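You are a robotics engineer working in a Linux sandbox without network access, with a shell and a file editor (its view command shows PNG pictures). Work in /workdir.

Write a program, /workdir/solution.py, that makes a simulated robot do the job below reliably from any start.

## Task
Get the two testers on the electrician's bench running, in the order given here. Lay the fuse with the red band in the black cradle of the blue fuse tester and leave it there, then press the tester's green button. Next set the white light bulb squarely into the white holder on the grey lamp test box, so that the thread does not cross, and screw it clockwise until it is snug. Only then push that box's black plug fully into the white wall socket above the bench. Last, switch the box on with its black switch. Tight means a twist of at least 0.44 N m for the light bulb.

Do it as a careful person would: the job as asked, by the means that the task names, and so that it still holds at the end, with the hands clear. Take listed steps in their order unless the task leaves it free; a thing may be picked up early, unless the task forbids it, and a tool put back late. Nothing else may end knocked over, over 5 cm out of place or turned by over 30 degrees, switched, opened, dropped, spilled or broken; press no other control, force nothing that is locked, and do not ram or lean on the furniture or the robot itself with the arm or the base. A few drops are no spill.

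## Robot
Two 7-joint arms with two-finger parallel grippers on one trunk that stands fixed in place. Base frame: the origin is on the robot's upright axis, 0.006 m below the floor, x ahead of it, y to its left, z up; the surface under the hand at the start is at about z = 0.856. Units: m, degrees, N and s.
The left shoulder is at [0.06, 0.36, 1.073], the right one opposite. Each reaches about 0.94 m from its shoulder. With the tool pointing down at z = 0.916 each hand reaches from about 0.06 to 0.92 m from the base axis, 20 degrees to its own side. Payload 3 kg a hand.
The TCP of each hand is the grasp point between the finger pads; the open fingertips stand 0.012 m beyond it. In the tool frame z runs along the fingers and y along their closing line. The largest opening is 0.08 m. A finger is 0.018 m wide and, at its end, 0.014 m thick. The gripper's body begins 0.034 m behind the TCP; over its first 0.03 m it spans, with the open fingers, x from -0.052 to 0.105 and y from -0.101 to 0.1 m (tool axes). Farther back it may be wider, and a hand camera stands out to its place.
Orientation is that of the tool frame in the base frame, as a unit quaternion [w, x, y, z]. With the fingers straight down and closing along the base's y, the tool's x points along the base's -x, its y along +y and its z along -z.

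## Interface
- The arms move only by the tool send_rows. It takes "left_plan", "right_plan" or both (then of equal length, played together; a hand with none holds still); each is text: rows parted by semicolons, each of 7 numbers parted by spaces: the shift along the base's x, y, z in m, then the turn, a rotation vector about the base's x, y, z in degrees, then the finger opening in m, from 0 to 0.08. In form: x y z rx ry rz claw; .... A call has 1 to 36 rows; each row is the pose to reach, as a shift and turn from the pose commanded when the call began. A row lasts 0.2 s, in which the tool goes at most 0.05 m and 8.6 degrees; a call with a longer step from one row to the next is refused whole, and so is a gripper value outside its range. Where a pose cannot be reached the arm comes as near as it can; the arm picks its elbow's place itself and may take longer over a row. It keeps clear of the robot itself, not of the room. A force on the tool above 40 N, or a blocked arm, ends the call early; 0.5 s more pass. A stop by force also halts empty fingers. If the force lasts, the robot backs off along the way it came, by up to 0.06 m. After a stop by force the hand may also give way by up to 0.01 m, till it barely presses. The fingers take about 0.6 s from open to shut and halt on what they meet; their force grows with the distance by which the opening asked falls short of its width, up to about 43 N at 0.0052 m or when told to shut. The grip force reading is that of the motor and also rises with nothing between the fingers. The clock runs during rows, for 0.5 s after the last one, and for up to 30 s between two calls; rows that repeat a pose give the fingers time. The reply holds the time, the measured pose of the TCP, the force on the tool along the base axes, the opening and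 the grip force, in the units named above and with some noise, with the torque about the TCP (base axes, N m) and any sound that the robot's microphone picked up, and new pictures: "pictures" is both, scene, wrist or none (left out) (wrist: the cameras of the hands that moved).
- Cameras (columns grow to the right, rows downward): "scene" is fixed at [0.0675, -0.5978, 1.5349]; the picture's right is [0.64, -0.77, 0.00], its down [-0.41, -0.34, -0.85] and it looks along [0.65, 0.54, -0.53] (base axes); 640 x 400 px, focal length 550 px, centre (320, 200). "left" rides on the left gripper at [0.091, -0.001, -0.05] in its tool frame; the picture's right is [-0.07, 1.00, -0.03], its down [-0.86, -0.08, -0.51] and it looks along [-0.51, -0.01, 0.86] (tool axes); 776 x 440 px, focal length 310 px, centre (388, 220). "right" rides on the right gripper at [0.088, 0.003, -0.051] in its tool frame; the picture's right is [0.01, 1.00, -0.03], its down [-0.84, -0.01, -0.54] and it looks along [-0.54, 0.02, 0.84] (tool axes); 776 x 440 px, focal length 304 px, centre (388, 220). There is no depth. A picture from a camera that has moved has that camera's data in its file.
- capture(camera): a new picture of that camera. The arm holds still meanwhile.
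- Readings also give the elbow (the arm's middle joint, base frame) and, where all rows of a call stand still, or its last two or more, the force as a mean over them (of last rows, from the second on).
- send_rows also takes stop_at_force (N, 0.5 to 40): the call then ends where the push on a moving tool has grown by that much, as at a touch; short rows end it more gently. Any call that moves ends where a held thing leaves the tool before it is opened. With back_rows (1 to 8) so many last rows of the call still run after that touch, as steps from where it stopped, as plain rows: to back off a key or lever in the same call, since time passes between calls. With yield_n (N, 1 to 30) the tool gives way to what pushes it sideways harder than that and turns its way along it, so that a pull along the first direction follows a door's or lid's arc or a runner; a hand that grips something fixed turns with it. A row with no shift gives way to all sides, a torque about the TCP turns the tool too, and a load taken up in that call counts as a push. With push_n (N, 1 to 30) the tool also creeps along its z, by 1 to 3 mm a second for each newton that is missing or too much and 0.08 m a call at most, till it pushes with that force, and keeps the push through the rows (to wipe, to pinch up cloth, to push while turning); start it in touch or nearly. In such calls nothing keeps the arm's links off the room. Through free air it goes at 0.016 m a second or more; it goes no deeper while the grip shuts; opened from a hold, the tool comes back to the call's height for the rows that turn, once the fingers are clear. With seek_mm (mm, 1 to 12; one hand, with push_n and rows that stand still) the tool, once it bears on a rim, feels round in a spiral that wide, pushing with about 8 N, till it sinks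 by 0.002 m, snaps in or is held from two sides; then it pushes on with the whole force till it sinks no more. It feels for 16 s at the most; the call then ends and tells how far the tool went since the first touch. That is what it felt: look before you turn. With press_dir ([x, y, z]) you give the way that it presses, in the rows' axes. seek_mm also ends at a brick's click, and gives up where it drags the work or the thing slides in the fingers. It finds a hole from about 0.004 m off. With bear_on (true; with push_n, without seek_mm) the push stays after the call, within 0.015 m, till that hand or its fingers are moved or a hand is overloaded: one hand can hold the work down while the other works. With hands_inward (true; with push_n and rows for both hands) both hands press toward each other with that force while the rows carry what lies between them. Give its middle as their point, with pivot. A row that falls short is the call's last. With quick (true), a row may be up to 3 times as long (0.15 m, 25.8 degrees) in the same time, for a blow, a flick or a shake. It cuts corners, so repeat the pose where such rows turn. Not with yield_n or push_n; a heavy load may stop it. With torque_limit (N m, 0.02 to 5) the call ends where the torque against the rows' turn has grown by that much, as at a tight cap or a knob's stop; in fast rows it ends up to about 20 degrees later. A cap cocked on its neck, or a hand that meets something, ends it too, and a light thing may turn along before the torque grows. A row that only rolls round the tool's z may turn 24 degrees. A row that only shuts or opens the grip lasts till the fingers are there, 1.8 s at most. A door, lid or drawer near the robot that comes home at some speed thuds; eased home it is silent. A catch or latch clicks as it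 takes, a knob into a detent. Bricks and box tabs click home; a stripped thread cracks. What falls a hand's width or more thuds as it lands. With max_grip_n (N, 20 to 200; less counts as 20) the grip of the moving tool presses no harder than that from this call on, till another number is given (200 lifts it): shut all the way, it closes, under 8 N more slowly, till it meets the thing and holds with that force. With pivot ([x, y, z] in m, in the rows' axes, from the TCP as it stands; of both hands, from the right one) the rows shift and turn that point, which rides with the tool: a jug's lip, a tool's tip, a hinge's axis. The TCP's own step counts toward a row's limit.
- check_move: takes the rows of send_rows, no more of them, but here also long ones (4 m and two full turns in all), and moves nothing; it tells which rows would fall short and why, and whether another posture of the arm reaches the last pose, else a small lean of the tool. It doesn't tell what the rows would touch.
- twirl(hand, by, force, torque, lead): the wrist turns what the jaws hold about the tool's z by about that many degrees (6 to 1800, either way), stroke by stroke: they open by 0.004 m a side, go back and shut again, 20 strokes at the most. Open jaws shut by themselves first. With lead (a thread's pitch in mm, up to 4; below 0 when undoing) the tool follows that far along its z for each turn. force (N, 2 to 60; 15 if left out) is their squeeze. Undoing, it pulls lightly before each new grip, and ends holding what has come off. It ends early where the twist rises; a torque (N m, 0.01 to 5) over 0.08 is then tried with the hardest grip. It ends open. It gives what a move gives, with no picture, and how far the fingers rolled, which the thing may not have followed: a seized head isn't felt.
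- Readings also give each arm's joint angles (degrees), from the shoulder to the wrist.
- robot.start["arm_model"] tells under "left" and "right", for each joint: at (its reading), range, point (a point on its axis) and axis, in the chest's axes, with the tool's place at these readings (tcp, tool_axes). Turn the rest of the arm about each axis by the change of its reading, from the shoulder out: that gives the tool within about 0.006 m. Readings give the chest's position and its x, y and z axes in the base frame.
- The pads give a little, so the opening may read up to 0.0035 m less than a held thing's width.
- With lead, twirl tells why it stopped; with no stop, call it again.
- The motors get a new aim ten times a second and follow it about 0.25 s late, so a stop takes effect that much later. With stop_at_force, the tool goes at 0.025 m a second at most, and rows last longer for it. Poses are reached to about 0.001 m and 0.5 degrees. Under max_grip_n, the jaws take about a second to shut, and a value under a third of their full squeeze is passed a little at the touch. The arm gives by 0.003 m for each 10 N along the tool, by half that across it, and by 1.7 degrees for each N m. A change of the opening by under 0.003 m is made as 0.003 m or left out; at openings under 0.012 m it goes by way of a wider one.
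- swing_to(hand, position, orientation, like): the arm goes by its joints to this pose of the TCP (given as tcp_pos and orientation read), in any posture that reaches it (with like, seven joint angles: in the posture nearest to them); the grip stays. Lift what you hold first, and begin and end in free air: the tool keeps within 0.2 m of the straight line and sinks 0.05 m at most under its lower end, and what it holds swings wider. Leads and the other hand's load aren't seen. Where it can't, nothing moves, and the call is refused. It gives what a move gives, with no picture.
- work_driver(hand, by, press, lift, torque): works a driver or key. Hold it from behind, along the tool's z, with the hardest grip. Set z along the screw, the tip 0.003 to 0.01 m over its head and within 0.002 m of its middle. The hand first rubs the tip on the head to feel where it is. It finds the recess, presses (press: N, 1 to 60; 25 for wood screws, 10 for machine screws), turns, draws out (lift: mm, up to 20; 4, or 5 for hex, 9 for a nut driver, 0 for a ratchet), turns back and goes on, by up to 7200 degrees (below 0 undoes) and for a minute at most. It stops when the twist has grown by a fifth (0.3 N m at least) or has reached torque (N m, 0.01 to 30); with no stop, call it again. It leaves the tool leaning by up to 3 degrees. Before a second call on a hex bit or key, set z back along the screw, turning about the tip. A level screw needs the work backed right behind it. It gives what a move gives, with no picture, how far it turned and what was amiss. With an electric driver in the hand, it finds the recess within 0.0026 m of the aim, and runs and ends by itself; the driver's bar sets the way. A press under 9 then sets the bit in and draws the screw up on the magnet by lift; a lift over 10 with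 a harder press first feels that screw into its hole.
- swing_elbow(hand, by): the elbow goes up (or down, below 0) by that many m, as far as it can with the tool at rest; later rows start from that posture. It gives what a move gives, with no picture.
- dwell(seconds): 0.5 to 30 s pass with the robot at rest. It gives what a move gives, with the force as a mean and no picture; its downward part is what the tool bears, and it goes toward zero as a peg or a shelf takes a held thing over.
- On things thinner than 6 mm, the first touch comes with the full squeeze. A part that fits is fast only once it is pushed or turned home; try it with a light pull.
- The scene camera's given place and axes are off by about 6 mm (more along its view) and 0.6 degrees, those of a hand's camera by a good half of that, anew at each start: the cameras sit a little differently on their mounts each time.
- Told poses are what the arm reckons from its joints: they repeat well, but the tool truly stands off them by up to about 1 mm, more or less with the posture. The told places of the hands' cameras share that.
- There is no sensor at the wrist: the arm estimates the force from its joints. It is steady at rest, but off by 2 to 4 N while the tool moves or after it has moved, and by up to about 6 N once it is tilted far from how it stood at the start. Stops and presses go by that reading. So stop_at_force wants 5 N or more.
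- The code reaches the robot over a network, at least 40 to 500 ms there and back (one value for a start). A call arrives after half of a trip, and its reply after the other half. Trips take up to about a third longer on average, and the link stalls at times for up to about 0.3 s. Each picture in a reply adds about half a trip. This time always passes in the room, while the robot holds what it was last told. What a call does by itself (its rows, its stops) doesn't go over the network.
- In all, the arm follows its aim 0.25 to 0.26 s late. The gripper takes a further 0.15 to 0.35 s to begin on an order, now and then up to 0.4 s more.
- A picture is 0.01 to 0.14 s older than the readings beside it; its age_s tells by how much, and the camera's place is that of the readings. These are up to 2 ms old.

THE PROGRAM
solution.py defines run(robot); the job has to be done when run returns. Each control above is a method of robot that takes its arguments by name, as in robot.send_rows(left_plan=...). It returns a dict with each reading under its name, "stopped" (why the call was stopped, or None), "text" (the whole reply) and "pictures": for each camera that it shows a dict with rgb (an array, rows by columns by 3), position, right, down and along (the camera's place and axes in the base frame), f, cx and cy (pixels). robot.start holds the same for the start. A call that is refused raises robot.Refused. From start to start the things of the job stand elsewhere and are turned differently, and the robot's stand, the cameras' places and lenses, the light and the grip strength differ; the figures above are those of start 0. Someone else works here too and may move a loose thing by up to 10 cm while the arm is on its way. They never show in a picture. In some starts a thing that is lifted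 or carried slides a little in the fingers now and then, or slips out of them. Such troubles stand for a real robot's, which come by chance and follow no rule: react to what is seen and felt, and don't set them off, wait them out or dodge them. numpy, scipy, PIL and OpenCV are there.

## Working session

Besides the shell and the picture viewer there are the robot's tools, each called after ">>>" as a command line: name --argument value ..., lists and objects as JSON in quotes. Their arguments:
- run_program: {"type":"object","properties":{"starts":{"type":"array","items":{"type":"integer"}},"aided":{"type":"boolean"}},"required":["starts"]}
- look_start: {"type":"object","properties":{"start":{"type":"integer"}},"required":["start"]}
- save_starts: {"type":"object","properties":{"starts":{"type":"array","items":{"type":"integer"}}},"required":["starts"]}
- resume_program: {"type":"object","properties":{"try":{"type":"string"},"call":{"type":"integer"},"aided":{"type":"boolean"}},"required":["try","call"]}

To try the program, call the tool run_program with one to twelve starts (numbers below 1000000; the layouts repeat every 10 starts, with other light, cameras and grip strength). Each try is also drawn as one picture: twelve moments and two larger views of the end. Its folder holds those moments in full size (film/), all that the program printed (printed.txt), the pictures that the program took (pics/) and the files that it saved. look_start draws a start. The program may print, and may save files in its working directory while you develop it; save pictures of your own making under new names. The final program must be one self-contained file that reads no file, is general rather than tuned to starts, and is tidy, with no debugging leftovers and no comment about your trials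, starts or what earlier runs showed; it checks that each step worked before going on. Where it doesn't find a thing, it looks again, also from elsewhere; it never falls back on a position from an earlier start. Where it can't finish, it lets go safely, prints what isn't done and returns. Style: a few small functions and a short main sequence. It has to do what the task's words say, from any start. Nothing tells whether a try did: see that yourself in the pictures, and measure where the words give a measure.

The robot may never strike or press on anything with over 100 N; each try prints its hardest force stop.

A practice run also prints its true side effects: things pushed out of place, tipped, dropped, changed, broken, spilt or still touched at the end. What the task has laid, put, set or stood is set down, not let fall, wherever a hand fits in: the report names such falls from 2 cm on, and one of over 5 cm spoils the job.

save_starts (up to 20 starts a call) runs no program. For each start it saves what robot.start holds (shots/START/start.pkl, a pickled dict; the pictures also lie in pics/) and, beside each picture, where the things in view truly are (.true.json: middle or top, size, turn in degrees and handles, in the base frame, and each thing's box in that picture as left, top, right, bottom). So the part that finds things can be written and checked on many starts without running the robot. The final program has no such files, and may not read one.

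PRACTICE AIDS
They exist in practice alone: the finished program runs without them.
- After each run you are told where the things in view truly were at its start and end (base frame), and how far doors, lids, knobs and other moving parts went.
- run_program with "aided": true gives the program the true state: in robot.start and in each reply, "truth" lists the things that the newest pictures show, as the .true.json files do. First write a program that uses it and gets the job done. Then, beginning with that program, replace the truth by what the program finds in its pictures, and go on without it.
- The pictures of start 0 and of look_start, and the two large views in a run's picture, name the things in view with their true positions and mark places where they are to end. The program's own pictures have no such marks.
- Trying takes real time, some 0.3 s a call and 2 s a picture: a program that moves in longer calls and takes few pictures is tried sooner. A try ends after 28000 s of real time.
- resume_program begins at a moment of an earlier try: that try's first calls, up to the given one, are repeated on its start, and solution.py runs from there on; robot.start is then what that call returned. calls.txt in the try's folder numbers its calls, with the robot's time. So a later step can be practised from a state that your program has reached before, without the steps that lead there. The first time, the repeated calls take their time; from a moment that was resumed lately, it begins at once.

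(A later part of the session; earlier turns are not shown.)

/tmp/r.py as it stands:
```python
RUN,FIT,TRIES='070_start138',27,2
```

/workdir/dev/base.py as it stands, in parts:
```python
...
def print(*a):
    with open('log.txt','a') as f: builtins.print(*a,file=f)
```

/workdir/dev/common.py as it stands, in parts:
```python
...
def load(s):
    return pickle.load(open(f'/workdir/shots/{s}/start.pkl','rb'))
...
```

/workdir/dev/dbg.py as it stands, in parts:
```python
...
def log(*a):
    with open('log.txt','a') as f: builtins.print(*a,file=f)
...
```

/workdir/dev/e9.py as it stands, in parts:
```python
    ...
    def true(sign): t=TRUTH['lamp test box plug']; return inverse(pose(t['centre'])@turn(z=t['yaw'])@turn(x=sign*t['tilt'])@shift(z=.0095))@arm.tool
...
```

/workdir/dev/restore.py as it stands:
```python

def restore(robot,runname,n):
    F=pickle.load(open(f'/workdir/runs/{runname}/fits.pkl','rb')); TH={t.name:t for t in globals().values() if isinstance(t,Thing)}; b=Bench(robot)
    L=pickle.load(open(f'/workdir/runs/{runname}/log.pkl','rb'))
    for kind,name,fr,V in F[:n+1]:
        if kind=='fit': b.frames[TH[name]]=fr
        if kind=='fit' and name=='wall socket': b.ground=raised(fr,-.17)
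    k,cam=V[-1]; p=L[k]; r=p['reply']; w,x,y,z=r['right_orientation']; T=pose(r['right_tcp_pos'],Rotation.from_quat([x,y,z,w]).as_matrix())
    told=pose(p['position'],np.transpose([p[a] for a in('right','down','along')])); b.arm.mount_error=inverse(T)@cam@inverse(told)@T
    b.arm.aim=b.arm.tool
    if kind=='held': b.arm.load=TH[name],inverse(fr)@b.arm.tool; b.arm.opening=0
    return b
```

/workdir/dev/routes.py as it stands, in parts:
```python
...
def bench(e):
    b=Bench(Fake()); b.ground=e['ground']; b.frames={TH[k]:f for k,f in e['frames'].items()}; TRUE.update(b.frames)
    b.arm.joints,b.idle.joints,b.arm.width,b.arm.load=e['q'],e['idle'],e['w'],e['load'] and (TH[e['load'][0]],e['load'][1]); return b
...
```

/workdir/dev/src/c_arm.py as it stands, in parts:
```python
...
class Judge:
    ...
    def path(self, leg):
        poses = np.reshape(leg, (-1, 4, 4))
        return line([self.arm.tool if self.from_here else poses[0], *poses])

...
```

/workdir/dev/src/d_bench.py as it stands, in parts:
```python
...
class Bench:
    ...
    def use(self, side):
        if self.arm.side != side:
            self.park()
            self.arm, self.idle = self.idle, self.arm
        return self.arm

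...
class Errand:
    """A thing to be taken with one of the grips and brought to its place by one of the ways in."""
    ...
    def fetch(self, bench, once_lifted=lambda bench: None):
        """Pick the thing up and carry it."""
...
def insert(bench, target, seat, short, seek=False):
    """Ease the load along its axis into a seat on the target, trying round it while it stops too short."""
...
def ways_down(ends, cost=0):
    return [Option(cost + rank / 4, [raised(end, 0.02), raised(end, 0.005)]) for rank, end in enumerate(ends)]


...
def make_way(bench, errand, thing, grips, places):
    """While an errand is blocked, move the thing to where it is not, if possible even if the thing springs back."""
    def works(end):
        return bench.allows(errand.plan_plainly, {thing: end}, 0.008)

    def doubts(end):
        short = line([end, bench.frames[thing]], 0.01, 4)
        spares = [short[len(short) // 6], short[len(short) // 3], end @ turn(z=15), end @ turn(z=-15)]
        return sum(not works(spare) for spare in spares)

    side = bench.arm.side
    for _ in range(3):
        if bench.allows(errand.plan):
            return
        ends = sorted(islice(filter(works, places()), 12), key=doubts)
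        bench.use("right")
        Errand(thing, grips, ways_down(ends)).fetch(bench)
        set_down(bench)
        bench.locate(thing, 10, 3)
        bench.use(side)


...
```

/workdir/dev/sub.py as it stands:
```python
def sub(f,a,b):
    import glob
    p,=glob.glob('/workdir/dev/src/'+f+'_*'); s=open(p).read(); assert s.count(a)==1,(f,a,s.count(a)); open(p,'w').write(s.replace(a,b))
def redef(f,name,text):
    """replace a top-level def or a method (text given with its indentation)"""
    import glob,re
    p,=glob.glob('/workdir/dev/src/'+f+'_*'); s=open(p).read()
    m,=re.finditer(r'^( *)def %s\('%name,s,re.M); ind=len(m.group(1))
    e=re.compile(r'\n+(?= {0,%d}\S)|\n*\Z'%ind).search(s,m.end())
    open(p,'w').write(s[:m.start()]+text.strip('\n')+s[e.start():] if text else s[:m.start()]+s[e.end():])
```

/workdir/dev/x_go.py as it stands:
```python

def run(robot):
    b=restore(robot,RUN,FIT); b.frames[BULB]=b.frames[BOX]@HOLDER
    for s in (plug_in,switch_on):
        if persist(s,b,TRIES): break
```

```bash
cd /workdir && python3 - <<'E'
import sys,re; sys.path.insert(0,'dev')
from sub import *
sub('d','''        bench.use("right")
        Errand(thing, grips, ways_down(ends)).fetch(bench)
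''','''        stopovers = bench.use("right").random.permutation(places())[:12]
        Errand(thing, grips, ways_down(ends) + ways_down(stopovers, 40)).fetch(bench)
''')
E
printf '%s\n' 13 12 9 3 7 | timeout 560 xargs -P2 -n1 python3 dev/t_tumbled.py 2>&1 | sed 's/up in plug.*top->[-0-9]*//; s/ box(.*bulb([^)]*)//; s/<[^>]*s> //g' | tail -12 | cut -c1-380; echo "RUN,FIT,TRIES='070_start138',35,4" > /tmp/r.py; dev/mk dev/restore.py /tmp/r.py dev/x_go.py
```

```text
('070_start138', 35)  ok  12 plug [c60.8 -30/30/-0.5>15/30/-0.5 gap11/17 o70 1s] put plug [-0.06  0.27] 119 [c44.6 -66/55/+0.8>-66/55/+0.8 gap14/19 o52 1s] put plug [-0.17  0.24] 119 [c6.2 -66/40/-0.6>87/30/+0.5 gap7/4 o52 1s] put plug [-0.17  0.24] 89 [c0.8 -3/30/+0.5>-2/60/-0.9 gap29/15 o50 0s] shed -47 -3/30/+0.5 calls 100 58s
('071_start138', 4)  ok  13 plug [c62.7 -60/50/+0.8>-30/50/+0.8 gap5/10 o70 0s] put plug [-0.14  0.24] 146 [c22.0 30/20/-0.3>-107/28/+0.4 gap7/16 o70 1s] put plug [-0.14  0.24] 146 [c-7.2 -36/30/-0.5>28/90/+0.0 gap20/10 o52 1s] shed -115 -36/30/-0.5 calls 84 59s
('035_start3', 49)  ok  3 plug [c44.9 27/41/+0.6>12/41/+0.6 gap13/17 o50 1s] put plug [-0.11  0.01] 99 [c24.8 30/50/+0.8>106/46/-0.6 gap4/7 o70 1s] put plug [-0.11  0.01] 39 [c-8.0 36/0/+0.0>-3/90/-0.0 gap20/40 o52 1s] shed 31 -26/63/+0.9 calls 95 42s
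('066_start116', 53)  BAD 9 plug [c60.5 60/0/+0.0>79/2/+0.0 gap17/43 o70 1s] put plug [-0.11 -0.14] -9 [c60.0 -75/0/+0.0>-75/0/+0.0 gap23/46 o70 2s] put plug [-0.14 -0.14] -9 [c60.2 -60/0/+0.0>-120/0/+0.0 gap41/18 o70 3s] put plug [-0.14 -0.08] -69 FAILED: the right hand finds no clear way ['plug_in', 'fetch_the_plug', 'fetch', 'begin'] calls 80 52s
('047_start27', 31)  BAD 7 plug [c49.0 134/2/-0.0>149/2/-0.0 gap23/34 o52 1s] put plug [-0.14  0.01] 140 [c48.0 -31/2/+0.0>-1/2/+0.0 gap32/37 o52 2s] put plug [-0.14  0.01] 170 [c49.8 -1/2/+0.0>-1/2/+0.0 gap35/50 o52 2s] put plug [-0.17  0.01] 170 FAILED: the right hand finds no clear way ['plug_in', 'fetch_the_plug', 'fetch', 'begin'] calls 68 56s
```

>>> resume_program --try "070_start138" --call 205 --aided true

```text
start 138: the program ran to its end; ended at 948 s after 234 calls; force stops 1, the hardest at 52 N; side effects: none; picture: runs/072_start138/film.png
truly, at the start (base frame, m): red fuse middle [0.394, 0.106, 0.853], turned -7.0 degrees; fuse cradle top [0.51, 0.194, 0.886], turned -90.0 degrees; fuse test button middle [0.595, 0.148, 0.89], slid to -0.0 (shut 0.0, open 0.004); lamp test box middle [0.782, -0.413, 0.892], turned 8.0 degrees; lamp test box plug middle [0.891, -0.282, 0.866], turned 113.0 degrees; lamp test box socket middle [0.922, -0.467, 1.014], turned -92.0 degrees; lamp test switch middle [0.842, -0.488, 0.874], turned to -0.0 degrees (shut 0.0, open 50.0); caps drawer middle [0.875, 0.035, 1.302], slid to -0.0 (shut 0.0, open 0.128); blanks drawer middle [0.875, 0.035, 1.367], slid to 0.0 (shut 0.0, open 0.128); buttons drawer middle [0.853, 0.136, 1.237], slid to 0.0251 (shut 0.0, open 0.128); spares drawer middle [0.871, -0.065, 1.302], slid to -0.0 (shut 0.0,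 open 0.128); buttons packet middle [0.856, 0.135, 1.234], turned -92.0 degrees; couplers drawer middle [0.875, 0.035, 1.237], slid to 0.0 (shut 0.0, open 0.128); pins drawer middle [0.871, -0.065, 1.367], slid to 0.0 (shut 0.0, open 0.128); crimps drawer middle [0.843, -0.164, 1.302], slid to 0.025 (shut 0.0, open 0.128); bushes drawer middle [0.871, -0.065, 1.237], slid to 0.0 (shut 0.0, open 0.128)
truly, at the end (base frame, m): red fuse middle [0.512, 0.198, 0.895], turned 91.0 degrees; fuse cradle top [0.51, 0.194, 0.886], turned -90.0 degrees; fuse test button middle [0.595, 0.148, 0.89], slid to -0.0 (shut 0.0, open 0.004); lamp test box middle [0.782, -0.426, 0.892], turned -2.0 degrees; lamp test box plug middle [0.908, -0.467, 1.015], turned -92.0 degrees; lamp test box socket middle [0.922, -0.467, 1.014], turned -92.0 degrees; lamp test switch middle [0.829, -0.511, 0.885], turned to 50.0 degrees (shut 0.0, open 50.0); light bulb middle [0.742, -0.425, 0.97], turned 60.0 degrees; markers drawer middle [0.839, -0.264, 1.237], slid to 0.0252 (shut 0.0, open 0.128); lamp test box cord middle [0.89, -0.428, 0.916]; saddles drawer middle [0.864, -0.265, 1.302], slid to -0.0 (shut 0.0, open 0.128); earths drawer middle [0.864, -0.265, 1.367], slid to 0.0 (shut 0.0, open 0.128); lock rings drawer middle [0.868, -0.165, 1.237], slid to 0.0 (shut 0.0, open 0.128); crimps drawer middle [0.843, -0.164, 1.302], slid to 0.025 (shut 0.0, open 0.128); clips drawer middle [0.864, -0.265, 1.432], slid to 0.0 (shut 0.0, open 0.128); double socket plate middle [0.531, -0.353, 0.858], turned -90.0 degrees
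truly, parts that move: fuse test button slides from 0 (shut) to 4 (open) mm: -0 at the start, -0 to -0 on the way, -0 at the end; lamp test switch turns from 0 (shut) to 50 (open) degrees: -0 at the start, -0 to 50 on the way, 50 at the end; caps drawer slides from 0 (shut) to 128 (open) mm: -0 at the start, -0 to -0 on the way, -0 at the end; blanks drawer slides from 0 (shut) to 128 (open) mm: 0 at the start, 0 to 0 on the way, 0 at the end; buttons drawer slides from 0 (shut) to 128 (open) mm: 25.1 at the start, 25.1 to 25.1 on the way, 25.1 at the end; spares drawer slides from 0 (shut) to 128 (open) mm: -0 at the start, -0 to -0 on the way, -0 at the end; couplers drawer slides from 0 (shut) to 128 (open) mm: 0 at the start, 0 to 0 on the way, 0 at the end; pins drawer slides from 0 (shut) to 128 (open) mm: 0 at the start, 0 to 0 on the way, 0 at the end
```

```bash
cd /workdir && W=125 dev/lg 072 '^[!]|FAILED|chose|fit |held' | awk '!(/fit plug/ && ++n%2)' | head -60
```

```text
=== 072_start138
#1 [9] fit plug sup 0.80 ev 165 err [0.1 1. -1.1] yaw 72 tilt 69.7 (true 72 70)
# chose cost 21.2 -75/50/0.8 -> -8/36/-0.2 gap 3 3 open 0.070
#3 [19] held plug sup 0.18 ev -16 err [3.8 -2.9 -2.4] yaw 73 tilt 69.7 (true 93 84)
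# chose cost 0.0 -8/36/-0.2 -> -8/36/-0.2 gap 9 open 0.050
# chose cost 0.0 -8/36/-0.2 -> -8/36/-0.2 gap 9 open 0.050
#4 [24] held plug sup 0.16 ev -19 err [3.5 -2.1 -2.1] yaw 42 tilt 0.3 (true 45 23)
!25 r t 510.6 [0.835, -0.2228, 0.8749] F [-1.0, -3.0, 0.2] M [0.29, -0.04, 0.59] w 0.0396 {'force': 6} 
#6 [36] fit plug sup 0.74 ev 149 err [-0.4 0.5 -1.9] yaw 73 tilt 69.4 (true 69 69)
# chose cost 21.2 -79/49/0.8 -> -7/36/-0.2 gap 5 3 open 0.070
#8 [46] held plug sup 0.60 ev 41 err [-0.7 1.2 -4.6] yaw 88 tilt 78.2 (true 117 85)
# chose cost 40.8 -62/46/0.7 -> -62/46/0.7 gap 13 open 0.054
# chose cost 40.8 -62/46/0.7 -> -62/46/0.7 gap 13 open 0.054
#9 [50] held plug sup 0.55 ev 33 err [0.2 1.7 -4.8] yaw 73 tilt 69.8 (true 82 76)
!51 r t 571.2 [0.7255, -0.2427, 0.8647] F [0.6, -1.3, -0.4] M [-0.12, 0.28, 0.32] w 0.0444 {'force': 6} 
#11 [62] fit plug sup 0.69 ev 140 err [-0.4 1.1 -2.2] yaw 112 tilt 69.5 (true 108 72)
#13 [70] fit plug sup 0.59 ev 101 err [-1.5 1.3 -0.9] yaw 111 tilt 70.5 (true 108 72)
# chose cost 46.0 -74/50/0.8 -> 36/20/-0.3 gap 18 38 open 0.052
#15 [81] held plug sup 0.57 ev 19 err [-1.1 1.7 -1.9] yaw 113 tilt 70.7 (true 108 77)
# chose cost 42.0 36/20/-0.3 -> 36/20/-0.3 gap 36 open 0.050
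# chose cost 42.0 36/20/-0.3 -> 36/20/-0.3 gap 36 open 0.050
#16 [86] held plug sup 0.66 ev 26 err [1.1 2. 0.7] yaw 36 tilt 0.0 (true 34 6)
!87 r t 647.6 [0.7173, -0.1981, 0.8751] F [0.8, -1.7, 1.2] M [-0.01, -0.08, 0.3] w 0.0401 {'force': 6} 
#18 [100] fit plug sup 0.71 ev 165 err [0.4 0.4 -1.7] yaw 52 tilt 62.0 (true 52 61)
#20 [108] fit plug sup 0.76 ev 170 err [-0.5 0.3 -0.6] yaw 55 tilt 60.5 (true 52 61)
#! FAILED the right hand finds no clear way
#22 [114] fit plug sup 0.74 ev 163 err [-0.5 0.2 -0.8] yaw 56 tilt 60.6 (true 52 61)
# chose cost 22.8 -75/40/0.6 -> 8/32/-0.2 gap 18 12 open 0.070
#24 [124] held plug sup 0.45 ev 16 err [-0.4 0.2 -0.6] yaw 57 tilt 60.4 (true 52 61)
# chose cost 1.8 8/31/-0.2 -> 8/31/-0.2 gap 12 open 0.066
# chose cost 1.8 8/31/-0.2 -> 8/31/-0.2 gap 12 open 0.066
#25 [128] held plug sup 0.66 ev 42 err [0.3 0.4 -0.6] yaw 40 tilt 1.1 (true 39 1)
!129 r t 736.5 [0.8079, -0.2209, 0.8766] F [0.2, -2.0, 0.4] M [0.1, -0.01, 0.4] w 0.0555 {'force': 6} 
#27 [140] fit plug sup 0.75 ev 168 err [0.2 0.4 -2.] yaw 67 tilt 38.6 (true 67 39)
# chose cost 1.3 -23/59/0.9 -> -2/70/-0.9 gap 6 5 open 0.050
#29 [149] held plug sup 0.55 ev 25 err [0.1 -0.7 -1.4] yaw 68 tilt 39.0 (true 68 39)
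# chose cost 0.0 -2/70/-0.9 -> -2/70/-0.9 gap 5 open 0.046
# chose cost 0.0 -2/70/-0.9 -> -2/70/-0.9 gap 5 open 0.046
#30 [164] held plug sup 0.54 ev 24 err [1.3 -0.4 -0.5] yaw -92 tilt 89.7 (true -92 90)
#31 [165] held plug sup 0.55 ev 24 err [1.2 -0.4 -0.5] yaw -92 tilt 89.5 (true -92 90)
!167 r t 809.3 [0.8754, -0.4654, 1.0151] F [0.0, -3.4, 3.8] M [-0.26, -0.1, 0.25] w 0.0355 {'force': 6} 
!168 r t 814.3 [0.8841, -0.4658, 1.016] F [-0.1, -2.5, 0.6] M [-0.3, -0.02, 0.33] w 0.0355 {'push_n': 12, 'seek_mm': 6} 
#33 [169] held plug sup 0.60 ev 30 err [0.6 -0.3 -0.8] yaw -92 tilt 87.2 (true -92 89)
!170 r t 821.0 [0.8902, -0.4661, 1.0158] F [-34.3, 0.0, -2.6] M [-0.5, -0.57, 0.21] w 0.0356 {'push_n': 30} snap 
#35 [181] fit plug sup 0.68 ev 145 err [-0. 0.8 -1.6] yaw -93 tilt 90.2 (true -92 90)
#36 [195] fit box sup 0.52 ev 93 err [-0.4 1.1 -1.5] yaw 8 tilt 0.0 (true 8 0)
# chose cost 3.4 38/0/-0.0 -> 24/0/-0.0 gap 42 open 0.080
#37 [210] fit box sup 0.50 ev 87 err [-0.5 1. -2.2] yaw -2 tilt 0.0 (true -2 0)
# chose cost 1.6 69/47/0.7 -> 32/17/0.1 gap 6 open 0.030
!221 r t 925.4 [0.8293, -0.5219, 0.8818] F [-0.1, -3.4, -1.0] M [0.37, -0.24, 0.14] w 0.0298 click 
```

```bash
cd /workdir && python3 - <<'E'
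import sys,re; sys.path.insert(0,'dev')
from sub import *
sub('d','''        stopovers = bench.use("right").random.permutation(places())[:12]
''','''        stopovers = bench.arm.random.permutation(places())[:12] if thing is errand.thing else []
        bench.use("right")
''')
E
dev/mk; python3 - <<'E' 2>&1 | tail -20 | cut -c1-250
import pickle,glob,json
for r in ('070_start133','070_start135'):
    L=pickle.load(open(f'runs/{r}/log.pkl','rb')); seen={}
    for p in L:
        for n,t in p['truth'].items():
            if 'plate' in n: seen.setdefault((tuple(round(x,3) for x in t['centre']),round(t['yaw'])),p['tag'].split()[0])
    print(r,seen)
for s in (3,13,5,15):
    for f in glob.glob(f'shots/{s}/pics/*.true.json'):
        T=json.load(open(f)); T=T if isinstance(T,list) else T.get('things',T)
        P=[([round(x,3) for x in t['centre']],round(t['yaw'])) for t in T if 'plate' in t['name']]
        if P: print(s,P); break
E
```

```text
070_start133 {((0.457, -0.344, 0.858), -100): '4', ((0.458, -0.345, 0.867), -97): '10', ((0.348, -0.331, 0.858), -95): '26', ((0.347, -0.332, 0.867), -92): '36'}
070_start135 {((0.445, -0.321, 0.857), -96): '4', ((0.446, -0.323, 0.866), -93): '56'}
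```

>>> run_program --starts '[138,148,158,156,147,144,142,149]' --aided true

```text
start 138: the program ran to its end; ended at 539 s after 241 calls; force stops 0; side effects: none; picture: runs/073_start138/film.png
truly, at the start (base frame, m): red fuse middle [0.394, 0.106, 0.853], turned -7.0 degrees; fuse cradle top [0.51, 0.194, 0.886], turned -90.0 degrees; fuse test button middle [0.595, 0.148, 0.89], slid to -0.0 (shut 0.0, open 0.004); lamp test box middle [0.782, -0.413, 0.892], turned 8.0 degrees; lamp test box plug middle [0.891, -0.282, 0.866], turned 113.0 degrees; lamp test box socket middle [0.922, -0.467, 1.014], turned -92.0 degrees; lamp test switch middle [0.842, -0.488, 0.874], turned to -0.0 degrees (shut 0.0, open 50.0); caps drawer middle [0.875, 0.035, 1.302], slid to -0.0 (shut 0.0, open 0.128); blanks drawer middle [0.875, 0.035, 1.367], slid to 0.0 (shut 0.0, open 0.128); buttons drawer middle [0.853, 0.136, 1.237], slid to 0.0251 (shut 0.0, open 0.128); spares drawer middle [0.871, -0.065, 1.302], slid to -0.0 (shut 0.0, open 0.128); buttons packet middle [0.856, 0.135, 1.234], turned -92.0 degrees; couplers drawer middle [0.875, 0.035, 1.237], slid to 0.0 (shut 0.0, open 0.128); pins drawer middle [0.871, -0.065, 1.367], slid to 0.0 (shut 0.0, open 0.128); crimps drawer middle [0.843, -0.164, 1.302], slid to 0.025 (shut 0.0, open 0.128); bushes drawer middle [0.871, -0.065, 1.237], slid to 0.0 (shut 0.0, open 0.128)
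truly, at the end (base frame, m): red fuse middle [0.511, 0.198, 0.895], turned 90.0 degrees; fuse cradle top [0.511, 0.194, 0.886], turned -90.0 degrees; fuse test button middle [0.595, 0.148, 0.89], slid to -0.0 (shut 0.0, open 0.004); lamp test box middle [0.76, -0.407, 0.892], turned 3.0 degrees; lamp test box plug middle [0.908, -0.467, 1.015], turned -92.0 degrees; lamp test box socket middle [0.922, -0.467, 1.014], turned -92.0 degrees; lamp test switch middle [0.814, -0.487, 0.885], turned to 50.0 degrees (shut 0.0, open 50.0); double socket plate middle [0.431, -0.349, 0.858], turned -91.0 degrees; double socket plate middle [0.432, -0.348, 0.849], turned -94.0 degrees; double socket plate middle [0.531, -0.353, 0.858], turned -90.0 degrees; cable connector middle [0.454, -0.585, 0.854], turned -2.0 degrees; double socket plate middle [0.529, -0.351, 0.849], turned -94.0 degrees
truly, parts that move: fuse test button slides from 0 (shut) to 4 (open) mm: -0 at the start, -0 to 3.5 on the way, -0 at the end; lamp test switch turns from 0 (shut) to 50 (open) degrees: -0 at the start, -0 to 50 on the way, 50 at the end; caps drawer slides from 0 (shut) to 128 (open) mm: -0 at the start, -0 to -0 on the way, -0 at the end; blanks drawer slides from 0 (shut) to 128 (open) mm: 0 at the start, 0 to 0 on the way, 0 at the end; buttons drawer slides from 0 (shut) to 128 (open) mm: 25.1 at the start, 25.1 to 25.1 on the way, 25.1 at the end; spares drawer slides from 0 (shut) to 128 (open) mm: -0 at the start, -0 to -0 on the way, -0 at the end; couplers drawer slides from 0 (shut) to 128 (open) mm: 0 at the start, 0 to 0 on the way, 0 at the end; pins drawer slides from 0 (shut) to 128 (open) mm: 0 at the start, 0 to 0 on the way, 0 at the end

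start 148: the program ran to its end; ended at 835 s after 401 calls; force stops 1, the hardest at 56 N; side effects: none; picture: runs/073_start148/film.png
truly, at the start (base frame, m): red fuse middle [0.394, 0.106, 0.859], turned -7.0 degrees; fuse cradle top [0.51, 0.193, 0.892], turned -90.0 degrees; fuse test button middle [0.595, 0.148, 0.896], slid to -0.0 (shut 0.0, open 0.004); lamp test box middle [0.782, -0.414, 0.898], turned 7.0 degrees; lamp test box plug middle [0.891, -0.282, 0.872], turned 113.0 degrees; lamp test box socket middle [0.922, -0.468, 1.021], turned -92.0 degrees; lamp test switch middle [0.842, -0.489, 0.88], turned to -0.0 degrees (shut 0.0, open 50.0); double socket plate middle [0.428, -0.349, 0.864], turned -93.0 degrees; double socket plate middle [0.43, -0.348, 0.855], turned -96.0 degrees; double socket plate middle [0.531, -0.353, 0.864], turned -90.0 degrees
truly, at the end (base frame, m): red fuse middle [0.511, 0.189, 0.901], turned 90.0 degrees; fuse cradle top [0.51, 0.193, 0.892], turned -90.0 degrees; fuse test button middle [0.595, 0.148, 0.896], slid to -0.0 (shut 0.0, open 0.004); lamp test box middle [0.792, -0.431, 0.898], turned -1.0 degrees; lamp test box plug middle [0.908, -0.467, 1.021], turned -92.0 degrees; lamp test box socket middle [0.922, -0.468, 1.021], turned -92.0 degrees; lamp test switch middle [0.84, -0.515, 0.891], turned to 49.9 degrees (shut 0.0, open 50.0); double socket plate middle [0.428, -0.349, 0.864], turned -93.0 degrees; double socket plate middle [0.43, -0.348, 0.855], turned -96.0 degrees; double socket plate middle [0.527, -0.354, 0.864], turned -90.0 degrees; cable connector middle [0.454, -0.585, 0.861], turned -2.0 degrees; voltage pen middle [0.537, 0.414, 0.86], turned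 -82.0 degrees; double socket plate middle [0.529, -0.351, 0.855], turned -94.0 degrees
truly, parts that move: fuse test button slides from 0 (shut) to 4 (open) mm: -0 at the start, -0 to 3.1 on the way, -0 at the end; lamp test switch turns from 0 (shut) to 50 (open) degrees: -0 at the start, -0 to 49.9 on the way, 49.9 at the end; markers drawer slides from 0 (shut) to 128 (open) mm: 25.2 at the start, 25.2 to 25.2 on the way, 25.2 at the end; saddles drawer slides from 0 (shut) to 128 (open) mm: -0 at the start, -0 to -0 on the way, -0 at the end; lock rings drawer slides from 0 (shut) to 128 (open) mm: 0 at the start, 0 to 0 on the way, 0 at the end; crimps drawer slides from 0 (shut) to 128 (open) mm: 0 at the start, 0 to 0 on the way, 0 at the end; earths drawer slides from 0 (shut) to 128 (open) mm: 0 at the start, 0 to 0 on the way, 0 at the end; bushes drawer slides from 0 (shut) to 128 (open) mm: 25.4 at the start, 25.4 to 25.4 on the way, 25.4 at the end

start 158: the program ran to its end; ended at 501 s after 235 calls; force stops 1, the hardest at 40 N; side effects: none; picture: runs/073_start158/film.png
truly, at the start (base frame, m): red fuse middle [0.394, 0.106, 0.861], turned -7.0 degrees; fuse cradle top [0.51, 0.193, 0.894], turned -90.0 degrees; fuse test button middle [0.595, 0.148, 0.898], slid to -0.0 (shut 0.0, open 0.004); lamp test box middle [0.782, -0.414, 0.9], turned 7.0 degrees; lamp test box plug middle [0.891, -0.282, 0.874], turned 113.0 degrees; lamp test box socket middle [0.922, -0.468, 1.023], turned -92.0 degrees; saddles drawer middle [0.864, -0.265, 1.31], slid to -0.0 (shut 0.0, open 0.128); earths drawer middle [0.864, -0.265, 1.375], slid to 0.0 (shut 0.0, open 0.128); markers drawer middle [0.864, -0.265, 1.245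], slid to -0.0 (shut 0.0, open 0.128); clips drawer middle [0.864, -0.265, 1.44], slid to 0.0 (shut 0.0, open 0.128); crimps drawer middle [0.842, -0.165, 1.31], slid to 0.0254 (shut 0.0, open 0.128); cable connector middle [0.819, -0.063, 1.301], turned 64.0 degrees; crimps packet middle [0.845, -0.165, 1.308], turned -92.0 degrees
truly, at the end (base frame, m): red fuse middle [0.511, 0.197, 0.903], turned 91.0 degrees; fuse cradle top [0.511, 0.193, 0.894], turned -90.0 degrees; fuse test button middle [0.595, 0.148, 0.898], slid to -0.0 (shut 0.0, open 0.004); lamp test box middle [0.782, -0.414, 0.9], turned 8.0 degrees; lamp test box plug middle [0.894, -0.314, 0.873], turned 132.0 degrees; lamp test box socket middle [0.922, -0.468, 1.023], turned -92.0 degrees; double socket plate middle [0.431, -0.349, 0.866], turned -91.0 degrees; double socket plate middle [0.432, -0.348, 0.857], turned -94.0 degrees; double socket plate middle [0.531, -0.353, 0.866], turned -90.0 degrees; cable connector middle [0.454, -0.585, 0.863], turned -2.0 degrees; voltage pen middle [0.537, 0.414, 0.862], turned -82.0 degrees; double socket plate middle [0.529, -0.351, 0.857], turned -94.0 degrees; cable connector middle [0.43, -0.628, 0.863], turned 97.0 degrees; cable connector middle [0.495, -0.589, 0.863], turned -61.0 degrees
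truly, parts that move: fuse test button slides from 0 (shut) to 4 (open) mm: -0 at the start, -0 to 3.5 on the way, -0 at the end; saddles drawer slides from 0 (shut) to 128 (open) mm: -0 at the start, -0 to -0 on the way, -0 at the end; earths drawer slides from 0 (shut) to 128 (open) mm: 0 at the start, 0 to 0 on the way, 0 at the end; markers drawer slides from 0 (shut) to 128 (open) mm: -0 at the start, -0 to -0 on the way, -0 at the end; clips drawer slides from 0 (shut) to 128 (open) mm: 0 at the start, 0 to 0 on the way, 0 at the end; crimps drawer slides from 0 (shut) to 128 (open) mm: 25.4 at the start, 25.4 to 25.4 on the way, 25.4 at the end; lamp test switch turns from 0 (shut) to 50 (open) degrees: -0 at the start, -0 to -0 on the way, -0 at the end; lock rings drawer slides from 0 (shut) to 128 (open) mm: 0 at the start, 0 to 0 on the way, 0 at the end
Not done, as the right hand finds no clear way: plug in, switch on

start 156: the program ran to its end; ended at 476 s after 248 calls; force stops 1, the hardest at 40 N; side effects: none; picture: runs/073_start156/film.png
truly, at the start (base frame, m): red fuse middle [0.531, 0.064, 0.849], turned 69.0 degrees; fuse cradle top [0.406, 0.227, 0.882], turned -95.0 degrees; fuse test button middle [0.486, 0.174, 0.886], slid to -0.0 (shut 0.0, open 0.004); lamp test box middle [0.674, -0.305, 0.888], turned 0.0 degrees; lamp test box plug middle [0.707, -0.44, 0.862], turned -90.0 degrees; lamp test box socket middle [0.8, -0.43, 1.011], turned -92.0 degrees; lamp test switch middle [0.724, -0.387, 0.87], turned to -0.0 degrees (shut 0.0, open 50.0); blanks drawer middle [0.728, 0.073, 1.363], slid to 0.025 (shut 0.0, open 0.128); ferrules drawer middle [0.753, 0.072, 1.428], slid to -0.0 (shut 0.0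, open 0.128); caps drawer middle [0.753, 0.072, 1.298], slid to -0.0 (shut 0.0, open 0.128); earths drawer middle [0.717, -0.227, 1.363], slid to 0.0252 (shut 0.0, open 0.128); pins drawer middle [0.749, -0.028, 1.363], slid to 0.0 (shut 0.0, open 0.128); ties drawer middle [0.749, -0.028, 1.428], slid to 0.0 (shut 0.0, open 0.128); spares drawer middle [0.749, -0.028, 1.298], slid to -0.0 (shut 0.0, open 0.128); bushes packet middle [0.732, -0.028, 1.231], turned -96.0 degrees; chocs drawer middle [0.756, 0.172, 1.363], slid to 0.0 (shut 0.0, open 0.128)
truly, at the end (base frame, m): red fuse middle [0.408, 0.226, 0.891], turned 84.0 degrees; fuse cradle top [0.406, 0.227, 0.882], turned -95.0 degrees; fuse test button middle [0.487, 0.174, 0.886], slid to -0.0 (shut 0.0, open 0.004); lamp test box middle [0.656, -0.293, 0.888], turned -12.0 degrees; lamp test box plug middle [0.786, -0.43, 1.011], turned -91.0 degrees; lamp test box socket middle [0.8, -0.43, 1.011], turned -92.0 degrees; lamp test switch middle [0.687, -0.384, 0.881], turned to 50.0 degrees (shut 0.0, open 50.0); double socket plate middle [0.309, -0.312, 0.854], turned -91.0 degrees; light bulb middle [0.617, -0.285, 0.966], turned 48.0 degrees; double socket plate middle [0.409, -0.316, 0.854], turned -90.0 degrees; cable connector middle [0.332, -0.548, 0.851], turned -2.0 degrees; double socket plate middle [0.31, -0.311, 0.845], turned -94.0 degrees; cable connector middle [0.373, -0.552, 0.851], turned -61.0 degrees; double socket plate middle [0.407, -0.314, 0.845], turned -94.0 degrees; connectors bin middle [0.371, -0.595, 0.876], turned -92.0 degrees; labels packet middle [0.743, 0.272, 1.231], turned -96.0 degrees
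truly, parts that move: fuse test button slides from 0 (shut) to 4 (open) mm: -0 at the start, -0 to 3.5 on the way, -0 at the end; lamp test switch turns from 0 (shut) to 50 (open) degrees: -0 at the start, -0 to 50 on the way, 50 at the end; blanks drawer slides from 0 (shut) to 128 (open) mm: 25 at the start, 25 to 25 on the way, 25 at the end; ferrules drawer slides from 0 (shut) to 128 (open) mm: -0 at the start, -0 to -0 on the way, -0 at the end; caps drawer slides from 0 (shut) to 128 (open) mm: -0 at the start, -0 to -0 on the way, -0 at the end; earths drawer slides from 0 (shut) to 128 (open) mm: 25.2 at the start, 25.2 to 25.2 on the way, 25.2 at the end; pins drawer slides from 0 (shut) to 128 (open) mm: 0 at the start, 0 to 0 on the way, 0 at the end; ties drawer slides from 0 (shut) to 128 (open) mm: 0 at the start, 0 to 0 on the way, 0 at the end

start 147: the program ran to its end; ended at 470 s after 243 calls; force stops 0; side effects: none; picture: runs/073_start147/film.png
truly, at the start (base frame, m): red fuse middle [0.395, 0.271, 0.859], turned 54.0 degrees; fuse cradle top [0.497, 0.288, 0.892], turned -86.0 degrees; fuse test button middle [0.585, 0.249, 0.896], slid to -0.0 (shut 0.0, open 0.004); lamp test box middle [0.842, -0.09, 0.898], turned -117.0 degrees; lamp test box plug middle [0.917, -0.258, 0.873], turned -13.0 degrees; lamp test box socket middle [0.963, -0.323, 1.021], turned -85.0 degrees; lamp test switch middle [0.746, -0.098, 0.88], turned to -0.0 degrees (shut 0.0, open 50.0); cable connector middle [0.778, 0.242, 1.364], turned -101.0 degrees; chocs drawer middle [0.826, 0.268, 1.373], slid to 0.025 (shut 0.0, open 0.128); labels packet middle [0.8, 0.366, 1.241], turned -89.0 degrees; tails drawer middle [0.851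, 0.27, 1.308], slid to 0.0 (shut 0.0, open 0.128); lugs packet middle [0.826, 0.368, 1.371], turned -89.0 degrees; labels drawer middle [0.818, 0.367, 1.243], slid to 0.0254 (shut 0.0, open 0.128); buttons drawer middle [0.851, 0.27, 1.243], slid to 0.0 (shut 0.0, open 0.128); caps drawer middle [0.859, 0.17, 1.308], slid to -0.0 (shut 0.0, open 0.128); blanks drawer middle [0.859, 0.17, 1.373], slid to 0.0 (shut 0.0, open 0.128)
truly, at the end (base frame, m): red fuse middle [0.505, 0.29, 0.901], turned 95.0 degrees; fuse cradle top [0.497, 0.288, 0.892], turned -86.0 degrees; fuse test button middle [0.585, 0.249, 0.896], slid to -0.0 (shut 0.0, open 0.004); lamp test box middle [0.873, -0.145, 0.898], turned -95.0 degrees; lamp test box plug middle [0.949, -0.324, 1.021], turned -86.0 degrees; lamp test box socket middle [0.963, -0.323, 1.021], turned -85.0 degrees; lamp test switch middle [0.787, -0.188, 0.891], turned to 50.0 degrees (shut 0.0, open 50.0); voltage pen middle [0.48, 0.509, 0.86], turned -75.0 degrees; cable connector middle [0.512, -0.494, 0.861], turned 5.0 degrees; double socket plate middle [0.461, -0.262, 0.864], turned -84.0 degrees; cable connector middle [0.492, -0.539, 0.861], turned 103.0 degrees; double socket plate middle [0.462, -0.261, 0.855], turned -88.0 degrees; fuse tester middle [0.537, 0.291, 0.877], turned -86.0 degrees; cable connector middle [0.552, -0.493, 0.861], turned -54.0 degrees; cable connector middle [0.486, -0.591, 0.861], turned -171.0 degrees
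truly, parts that move: fuse test button slides from 0 (shut) to 4 (open) mm: -0 at the start, -0 to 3.5 on the way, -0 at the end; lamp test switch turns from 0 (shut) to 50 (open) degrees: -0 at the start, -0 to 50 on the way, 50 at the end; chocs drawer slides from 0 (shut) to 128 (open) mm: 25 at the start, 25 to 25 on the way, 25 at the end; tails drawer slides from 0 (shut) to 128 (open) mm: 0 at the start, 0 to 0 on the way, 0 at the end; labels drawer slides from 0 (shut) to 128 (open) mm: 25.4 at the start, 25.4 to 25.4 on the way, 25.4 at the end; buttons drawer slides from 0 (shut) to 128 (open) mm: 0 at the start, 0 to 0 on the way, 0 at the end; caps drawer slides from 0 (shut) to 128 (open) mm: -0 at the start, -0 to -0 on the way, -0 at the end; blanks drawer slides from 0 (shut) to 128 (open) mm: 0 at the start, 0 to 0 on the way, 0 at the end

start 144: the program ran to its end; ended at 499 s after 261 calls; force stops 0; side effects: none; picture: runs/073_start144/film.png
truly, at the start (base frame, m): red fuse middle [0.409, 0.076, 0.867], turned -133.0 degrees; fuse cradle top [0.48, 0.271, 0.9], turned -85.0 degrees; fuse test button middle [0.568, 0.233, 0.904], slid to -0.0 (shut 0.0, open 0.004); lamp test box middle [0.839, -0.032, 0.906], turned -136.0 degrees; lamp test box plug middle [0.922, -0.267, 0.879], turned 19.0 degrees; lamp test box socket middle [0.964, -0.326, 1.028], turned -85.0 degrees; lamp test switch middle [0.746, -0.007, 0.888], turned to -0.0 degrees (shut 0.0, open 50.0); tails drawer middle [0.822, 0.264, 1.316], slid to 0.0253 (shut 0.0, open 0.128); tails packet middle [0.825, 0.264, 1.313], turned -85.0 degrees; caps drawer middle [0.856, 0.166, 1.316], slid to -0.0 (shut 0.0, open 0.128); links packet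 middle [0.796, 0.362, 1.313], turned -89.0 degrees; couplers drawer middle [0.856, 0.166, 1.251], slid to -0.0 (shut 0.0, open 0.128); blanks drawer middle [0.856, 0.166, 1.381], slid to 0.0 (shut 0.0, open 0.128); buttons drawer middle [0.847, 0.266, 1.251], slid to 0.0 (shut 0.0, open 0.128); crimps drawer middle [0.848, -0.035, 1.316], slid to 0.0252 (shut 0.0, open 0.128); chocs drawer middle [0.847, 0.266, 1.381], slid to 0.0 (shut 0.0, open 0.128)
truly, at the end (base frame, m): red fuse middle [0.482, 0.267, 0.909], turned -90.0 degrees; fuse cradle top [0.48, 0.271, 0.9], turned -85.0 degrees; fuse test button middle [0.568, 0.233, 0.904], slid to -0.0 (shut 0.0, open 0.004); lamp test box middle [0.838, -0.034, 0.906], turned -134.0 degrees; lamp test box plug middle [0.951, -0.327, 1.029], turned -85.0 degrees; lamp test box socket middle [0.964, -0.326, 1.028], turned -85.0 degrees; lamp test switch middle [0.744, -0.013, 0.899], turned to 50.0 degrees (shut 0.0, open 50.0); voltage pen middle [0.474, 0.502, 0.867], turned -75.0 degrees; double socket plate middle [0.462, -0.269, 0.872], turned -84.0 degrees; cable connector middle [0.515, -0.5, 0.868], turned 5.0 degrees; cable connector middle [0.495, -0.546, 0.868], turned 104.0 degrees; double socket plate middle [0.463, -0.268, 0.863], turned -87.0 degrees; fuse tester middle [0.52, 0.274, 0.884], turned -85.0 degrees; cable connector middle [0.555, -0.499, 0.868], turned -54.0 degrees; cable connector middle [0.49, -0.598, 0.868], turned -170.0 degrees; cable connector middle [0.542, -0.536, 0.868], turned 72.0 degrees
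truly, parts that move: fuse test button slides from 0 (shut) to 4 (open) mm: -0 at the start, -0 to 3.5 on the way, -0 at the end; lamp test switch turns from 0 (shut) to 50 (open) degrees: -0 at the start, -0 to 50 on the way, 50 at the end; tails drawer slides from 0 (shut) to 128 (open) mm: 25.3 at the start, 25.3 to 25.3 on the way, 25.3 at the end; caps drawer slides from 0 (shut) to 128 (open) mm: -0 at the start, -0 to -0 on the way, -0 at the end; couplers drawer slides from 0 (shut) to 128 (open) mm: -0 at the start, -0 to -0 on the way, -0 at the end; blanks drawer slides from 0 (shut) to 128 (open) mm: 0 at the start, 0 to 0 on the way, 0 at the end; buttons drawer slides from 0 (shut) to 128 (open) mm: 0 at the start, 0 to 0 on the way, 0 at the end; crimps drawer slides from 0 (shut) to 128 (open) mm: 25.2 at the start, 25.2 to 25.2 on the way, 25.2 at the end

start 142: the program ran to its end; ended at 486 s after 244 calls; force stops 1, the hardest at 44 N; side effects: none; picture: runs/073_start142/film.png
truly, at the start (base frame, m): red fuse middle [0.366, 0.012, 0.852], turned -167.0 degrees; fuse cradle top [0.525, 0.158, 0.884], turned -90.0 degrees; fuse test button middle [0.61, 0.112, 0.888], slid to -0.0 (shut 0.0, open 0.004); lamp test box middle [0.674, -0.438, 0.89], turned -178.0 degrees; lamp test box plug middle [0.743, -0.711, 0.864], turned -141.0 degrees; lamp test box socket middle [0.872, -0.539, 1.013], turned -96.0 degrees; lamp test switch middle [0.621, -0.357, 0.872], turned to -0.0 degrees (shut 0.0, open 50.0); earths drawer middle [0.803, -0.331, 1.365], slid to 0.0253 (shut 0.0, open 0.128); saddles drawer middle [0.828, -0.334, 1.3], slid to -0.0 (shut 0.0, open 0.128); markers drawer middle [0.828, -0.334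, 1.235], slid to -0.0 (shut 0.0, open 0.128); ferrules drawer middle [0.833, -0.033, 1.43], slid to 0.0252 (shut 0.0, open 0.128); caps drawer middle [0.858, -0.035, 1.3], slid to -0.0 (shut 0.0, open 0.128); couplers drawer middle [0.858, -0.035, 1.235], slid to 0.0 (shut 0.0, open 0.128); blanks drawer middle [0.858, -0.035, 1.365], slid to 0.0 (shut 0.0, open 0.128); labels packet middle [0.836, 0.168, 1.233], turned -100.0 degrees; tails drawer middle [0.869, 0.064, 1.3], slid to 0.0 (shut 0.0, open 0.128)
truly, at the end (base frame, m): red fuse middle [0.525, 0.155, 0.893], turned -86.0 degrees; fuse cradle top [0.525, 0.158, 0.884], turned -90.0 degrees; fuse test button middle [0.61, 0.112, 0.889], slid to -0.0 (shut 0.0, open 0.004); lamp test box middle [0.7, -0.439, 0.89], turned -164.0 degrees; lamp test box plug middle [0.859, -0.538, 1.013], turned -96.0 degrees; lamp test box socket middle [0.872, -0.539, 1.013], turned -96.0 degrees; lamp test switch middle [0.63, -0.373, 0.884], turned to 50.0 degrees (shut 0.0, open 50.0); double socket plate middle [0.39, -0.389, 0.856], turned -95.0 degrees; double socket plate middle [0.391, -0.388, 0.847], turned -98.0 degrees; double socket plate middle [0.493, -0.395, 0.856], turned -91.0 degrees; double socket plate middle [0.491, -0.394, 0.847], turned -95.0 degrees; single back box middle [0.393, -0.224, 0.86], turned -89.0 degrees
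truly, parts that move: fuse test button slides from 0 (shut) to 4 (open) mm: -0 at the start, -0 to 3.6 on the way, -0 at the end; lamp test switch turns from 0 (shut) to 50 (open) degrees: -0 at the start, -0 to 50 on the way, 50 at the end; earths drawer slides from 0 (shut) to 128 (open) mm: 25.3 at the start, 25.3 to 25.3 on the way, 25.3 at the end; saddles drawer slides from 0 (shut) to 128 (open) mm: -0 at the start, -0 to -0 on the way, -0 at the end; markers drawer slides from 0 (shut) to 128 (open) mm: -0 at the start, -0 to -0 on the way, -0 at the end; ferrules drawer slides from 0 (shut) to 128 (open) mm: 25.2 at the start, 25.2 to 25.2 on the way, 25.2 at the end; caps drawer slides from 0 (shut) to 128 (open) mm: -0 at the start, -0 to -0 on the way, -0 at the end; couplers drawer slides from 0 (shut) to 128 (open) mm: 0 at the start, 0 to 0 on the way, 0 at the end

start 149: the program ran to its end; ended at 629 s after 320 calls; force stops 0; side effects: none; picture: runs/073_start149/film.png
truly, at the start (base frame, m): red fuse middle [0.633, 0.158, 0.853], turned -26.0 degrees; fuse cradle top [0.485, 0.341, 0.886], turned -83.0 degrees; fuse test button middle [0.575, 0.307, 0.89], slid to -0.0 (shut 0.0, open 0.004); lamp test box middle [0.767, -0.123, 0.892], turned -80.0 degrees; lamp test box plug middle [0.947, -0.377, 0.866], turned 161.0 degrees; lamp test box socket middle [0.99, -0.251, 1.014], turned -84.0 degrees; lamp test switch middle [0.694, -0.187, 0.874], turned to -0.0 degrees (shut 0.0, open 50.0); spares drawer middle [0.857, 0.136, 1.302], slid to 0.0252 (shut 0.0, open 0.128); blanks drawer middle [0.845, 0.236, 1.367], slid to 0.0254 (shut 0.0, open 0.128); ferrules drawer middle [0.845, 0.236, 1.432], slid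 to 0.0251 (shut 0.0, open 0.128); tails drawer middle [0.834, 0.335, 1.302], slid to 0.0251 (shut 0.0, open 0.128); ties packet middle [0.864, 0.137, 1.429], turned -88.0 degrees; caps drawer middle [0.87, 0.238, 1.302], slid to -0.0 (shut 0.0, open 0.128); blanks packet middle [0.868, 0.238, 1.364], turned -80.0 degrees; tails packet middle [0.837, 0.335, 1.299], turned -84.0 degrees; pins drawer middle [0.882, 0.139, 1.367], slid to 0.0 (shut 0.0, open 0.128)
truly, at the end (base frame, m): red fuse middle [0.486, 0.337, 0.895], turned -78.0 degrees; fuse cradle top [0.486, 0.341, 0.886], turned -83.0 degrees; fuse test button middle [0.576, 0.307, 0.89], slid to -0.0 (shut 0.0, open 0.004); lamp test box middle [0.766, -0.124, 0.892], turned -79.0 degrees; lamp test box plug middle [0.977, -0.253, 1.015], turned -83.0 degrees; lamp test box socket middle [0.99, -0.251, 1.014], turned -84.0 degrees; lamp test switch middle [0.694, -0.188, 0.885], turned to 50.0 degrees (shut 0.0, open 50.0); fuse tester middle [0.525, 0.346, 0.87], turned -83.0 degrees; cable connector middle [0.527, -0.482, 0.854], turned 105.0 degrees; cable connector middle [0.545, -0.436, 0.854], turned 6.0 degrees
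truly, parts that move: fuse test button slides from 0 (shut) to 4 (open) mm: -0 at the start, -0 to 2.8 on the way, -0 at the end; lamp test switch turns from 0 (shut) to 50 (open) degrees: -0 at the start, -0 to 50 on the way, 50 at the end; spares drawer slides from 0 (shut) to 128 (open) mm: 25.2 at the start, 25.2 to 25.2 on the way, 25.2 at the end; blanks drawer slides from 0 (shut) to 128 (open) mm: 25.4 at the start, 25.4 to 25.4 on the way, 25.4 at the end; ferrules drawer slides from 0 (shut) to 128 (open) mm: 25.1 at the start, 25.1 to 25.1 on the way, 25.1 at the end; tails drawer slides from 0 (shut) to 128 (open) mm: 25.1 at the start, 25.1 to 25.1 on the way, 25.1 at the end; caps drawer slides from 0 (shut) to 128 (open) mm: -0 at the start, -0 to -0 on the way, -0 at the end; pins drawer slides from 0 (shut) to 128 (open) mm: 0 at the start, 0 to 0 on the way, 0 at the end
```

```bash
cd /workdir; ls; ls runs 2>/dev/null | tail -12; wc -l dev/src/*.py
```

```text
dev
pics
runs
shots
solution.py
start0
070_start141
070_start146
071_start138
072_start138
073_start138
073_start142
073_start144
073_start147
073_start148
073_start149
073_start156
073_start158
  113 dev/src/a_head.py
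  204 dev/src/b_vision.py
   99 dev/src/bb_things.py
  331 dev/src/c_arm.py
  485 dev/src/d_bench.py
  250 dev/src/e_steps.py
 1482 total
```

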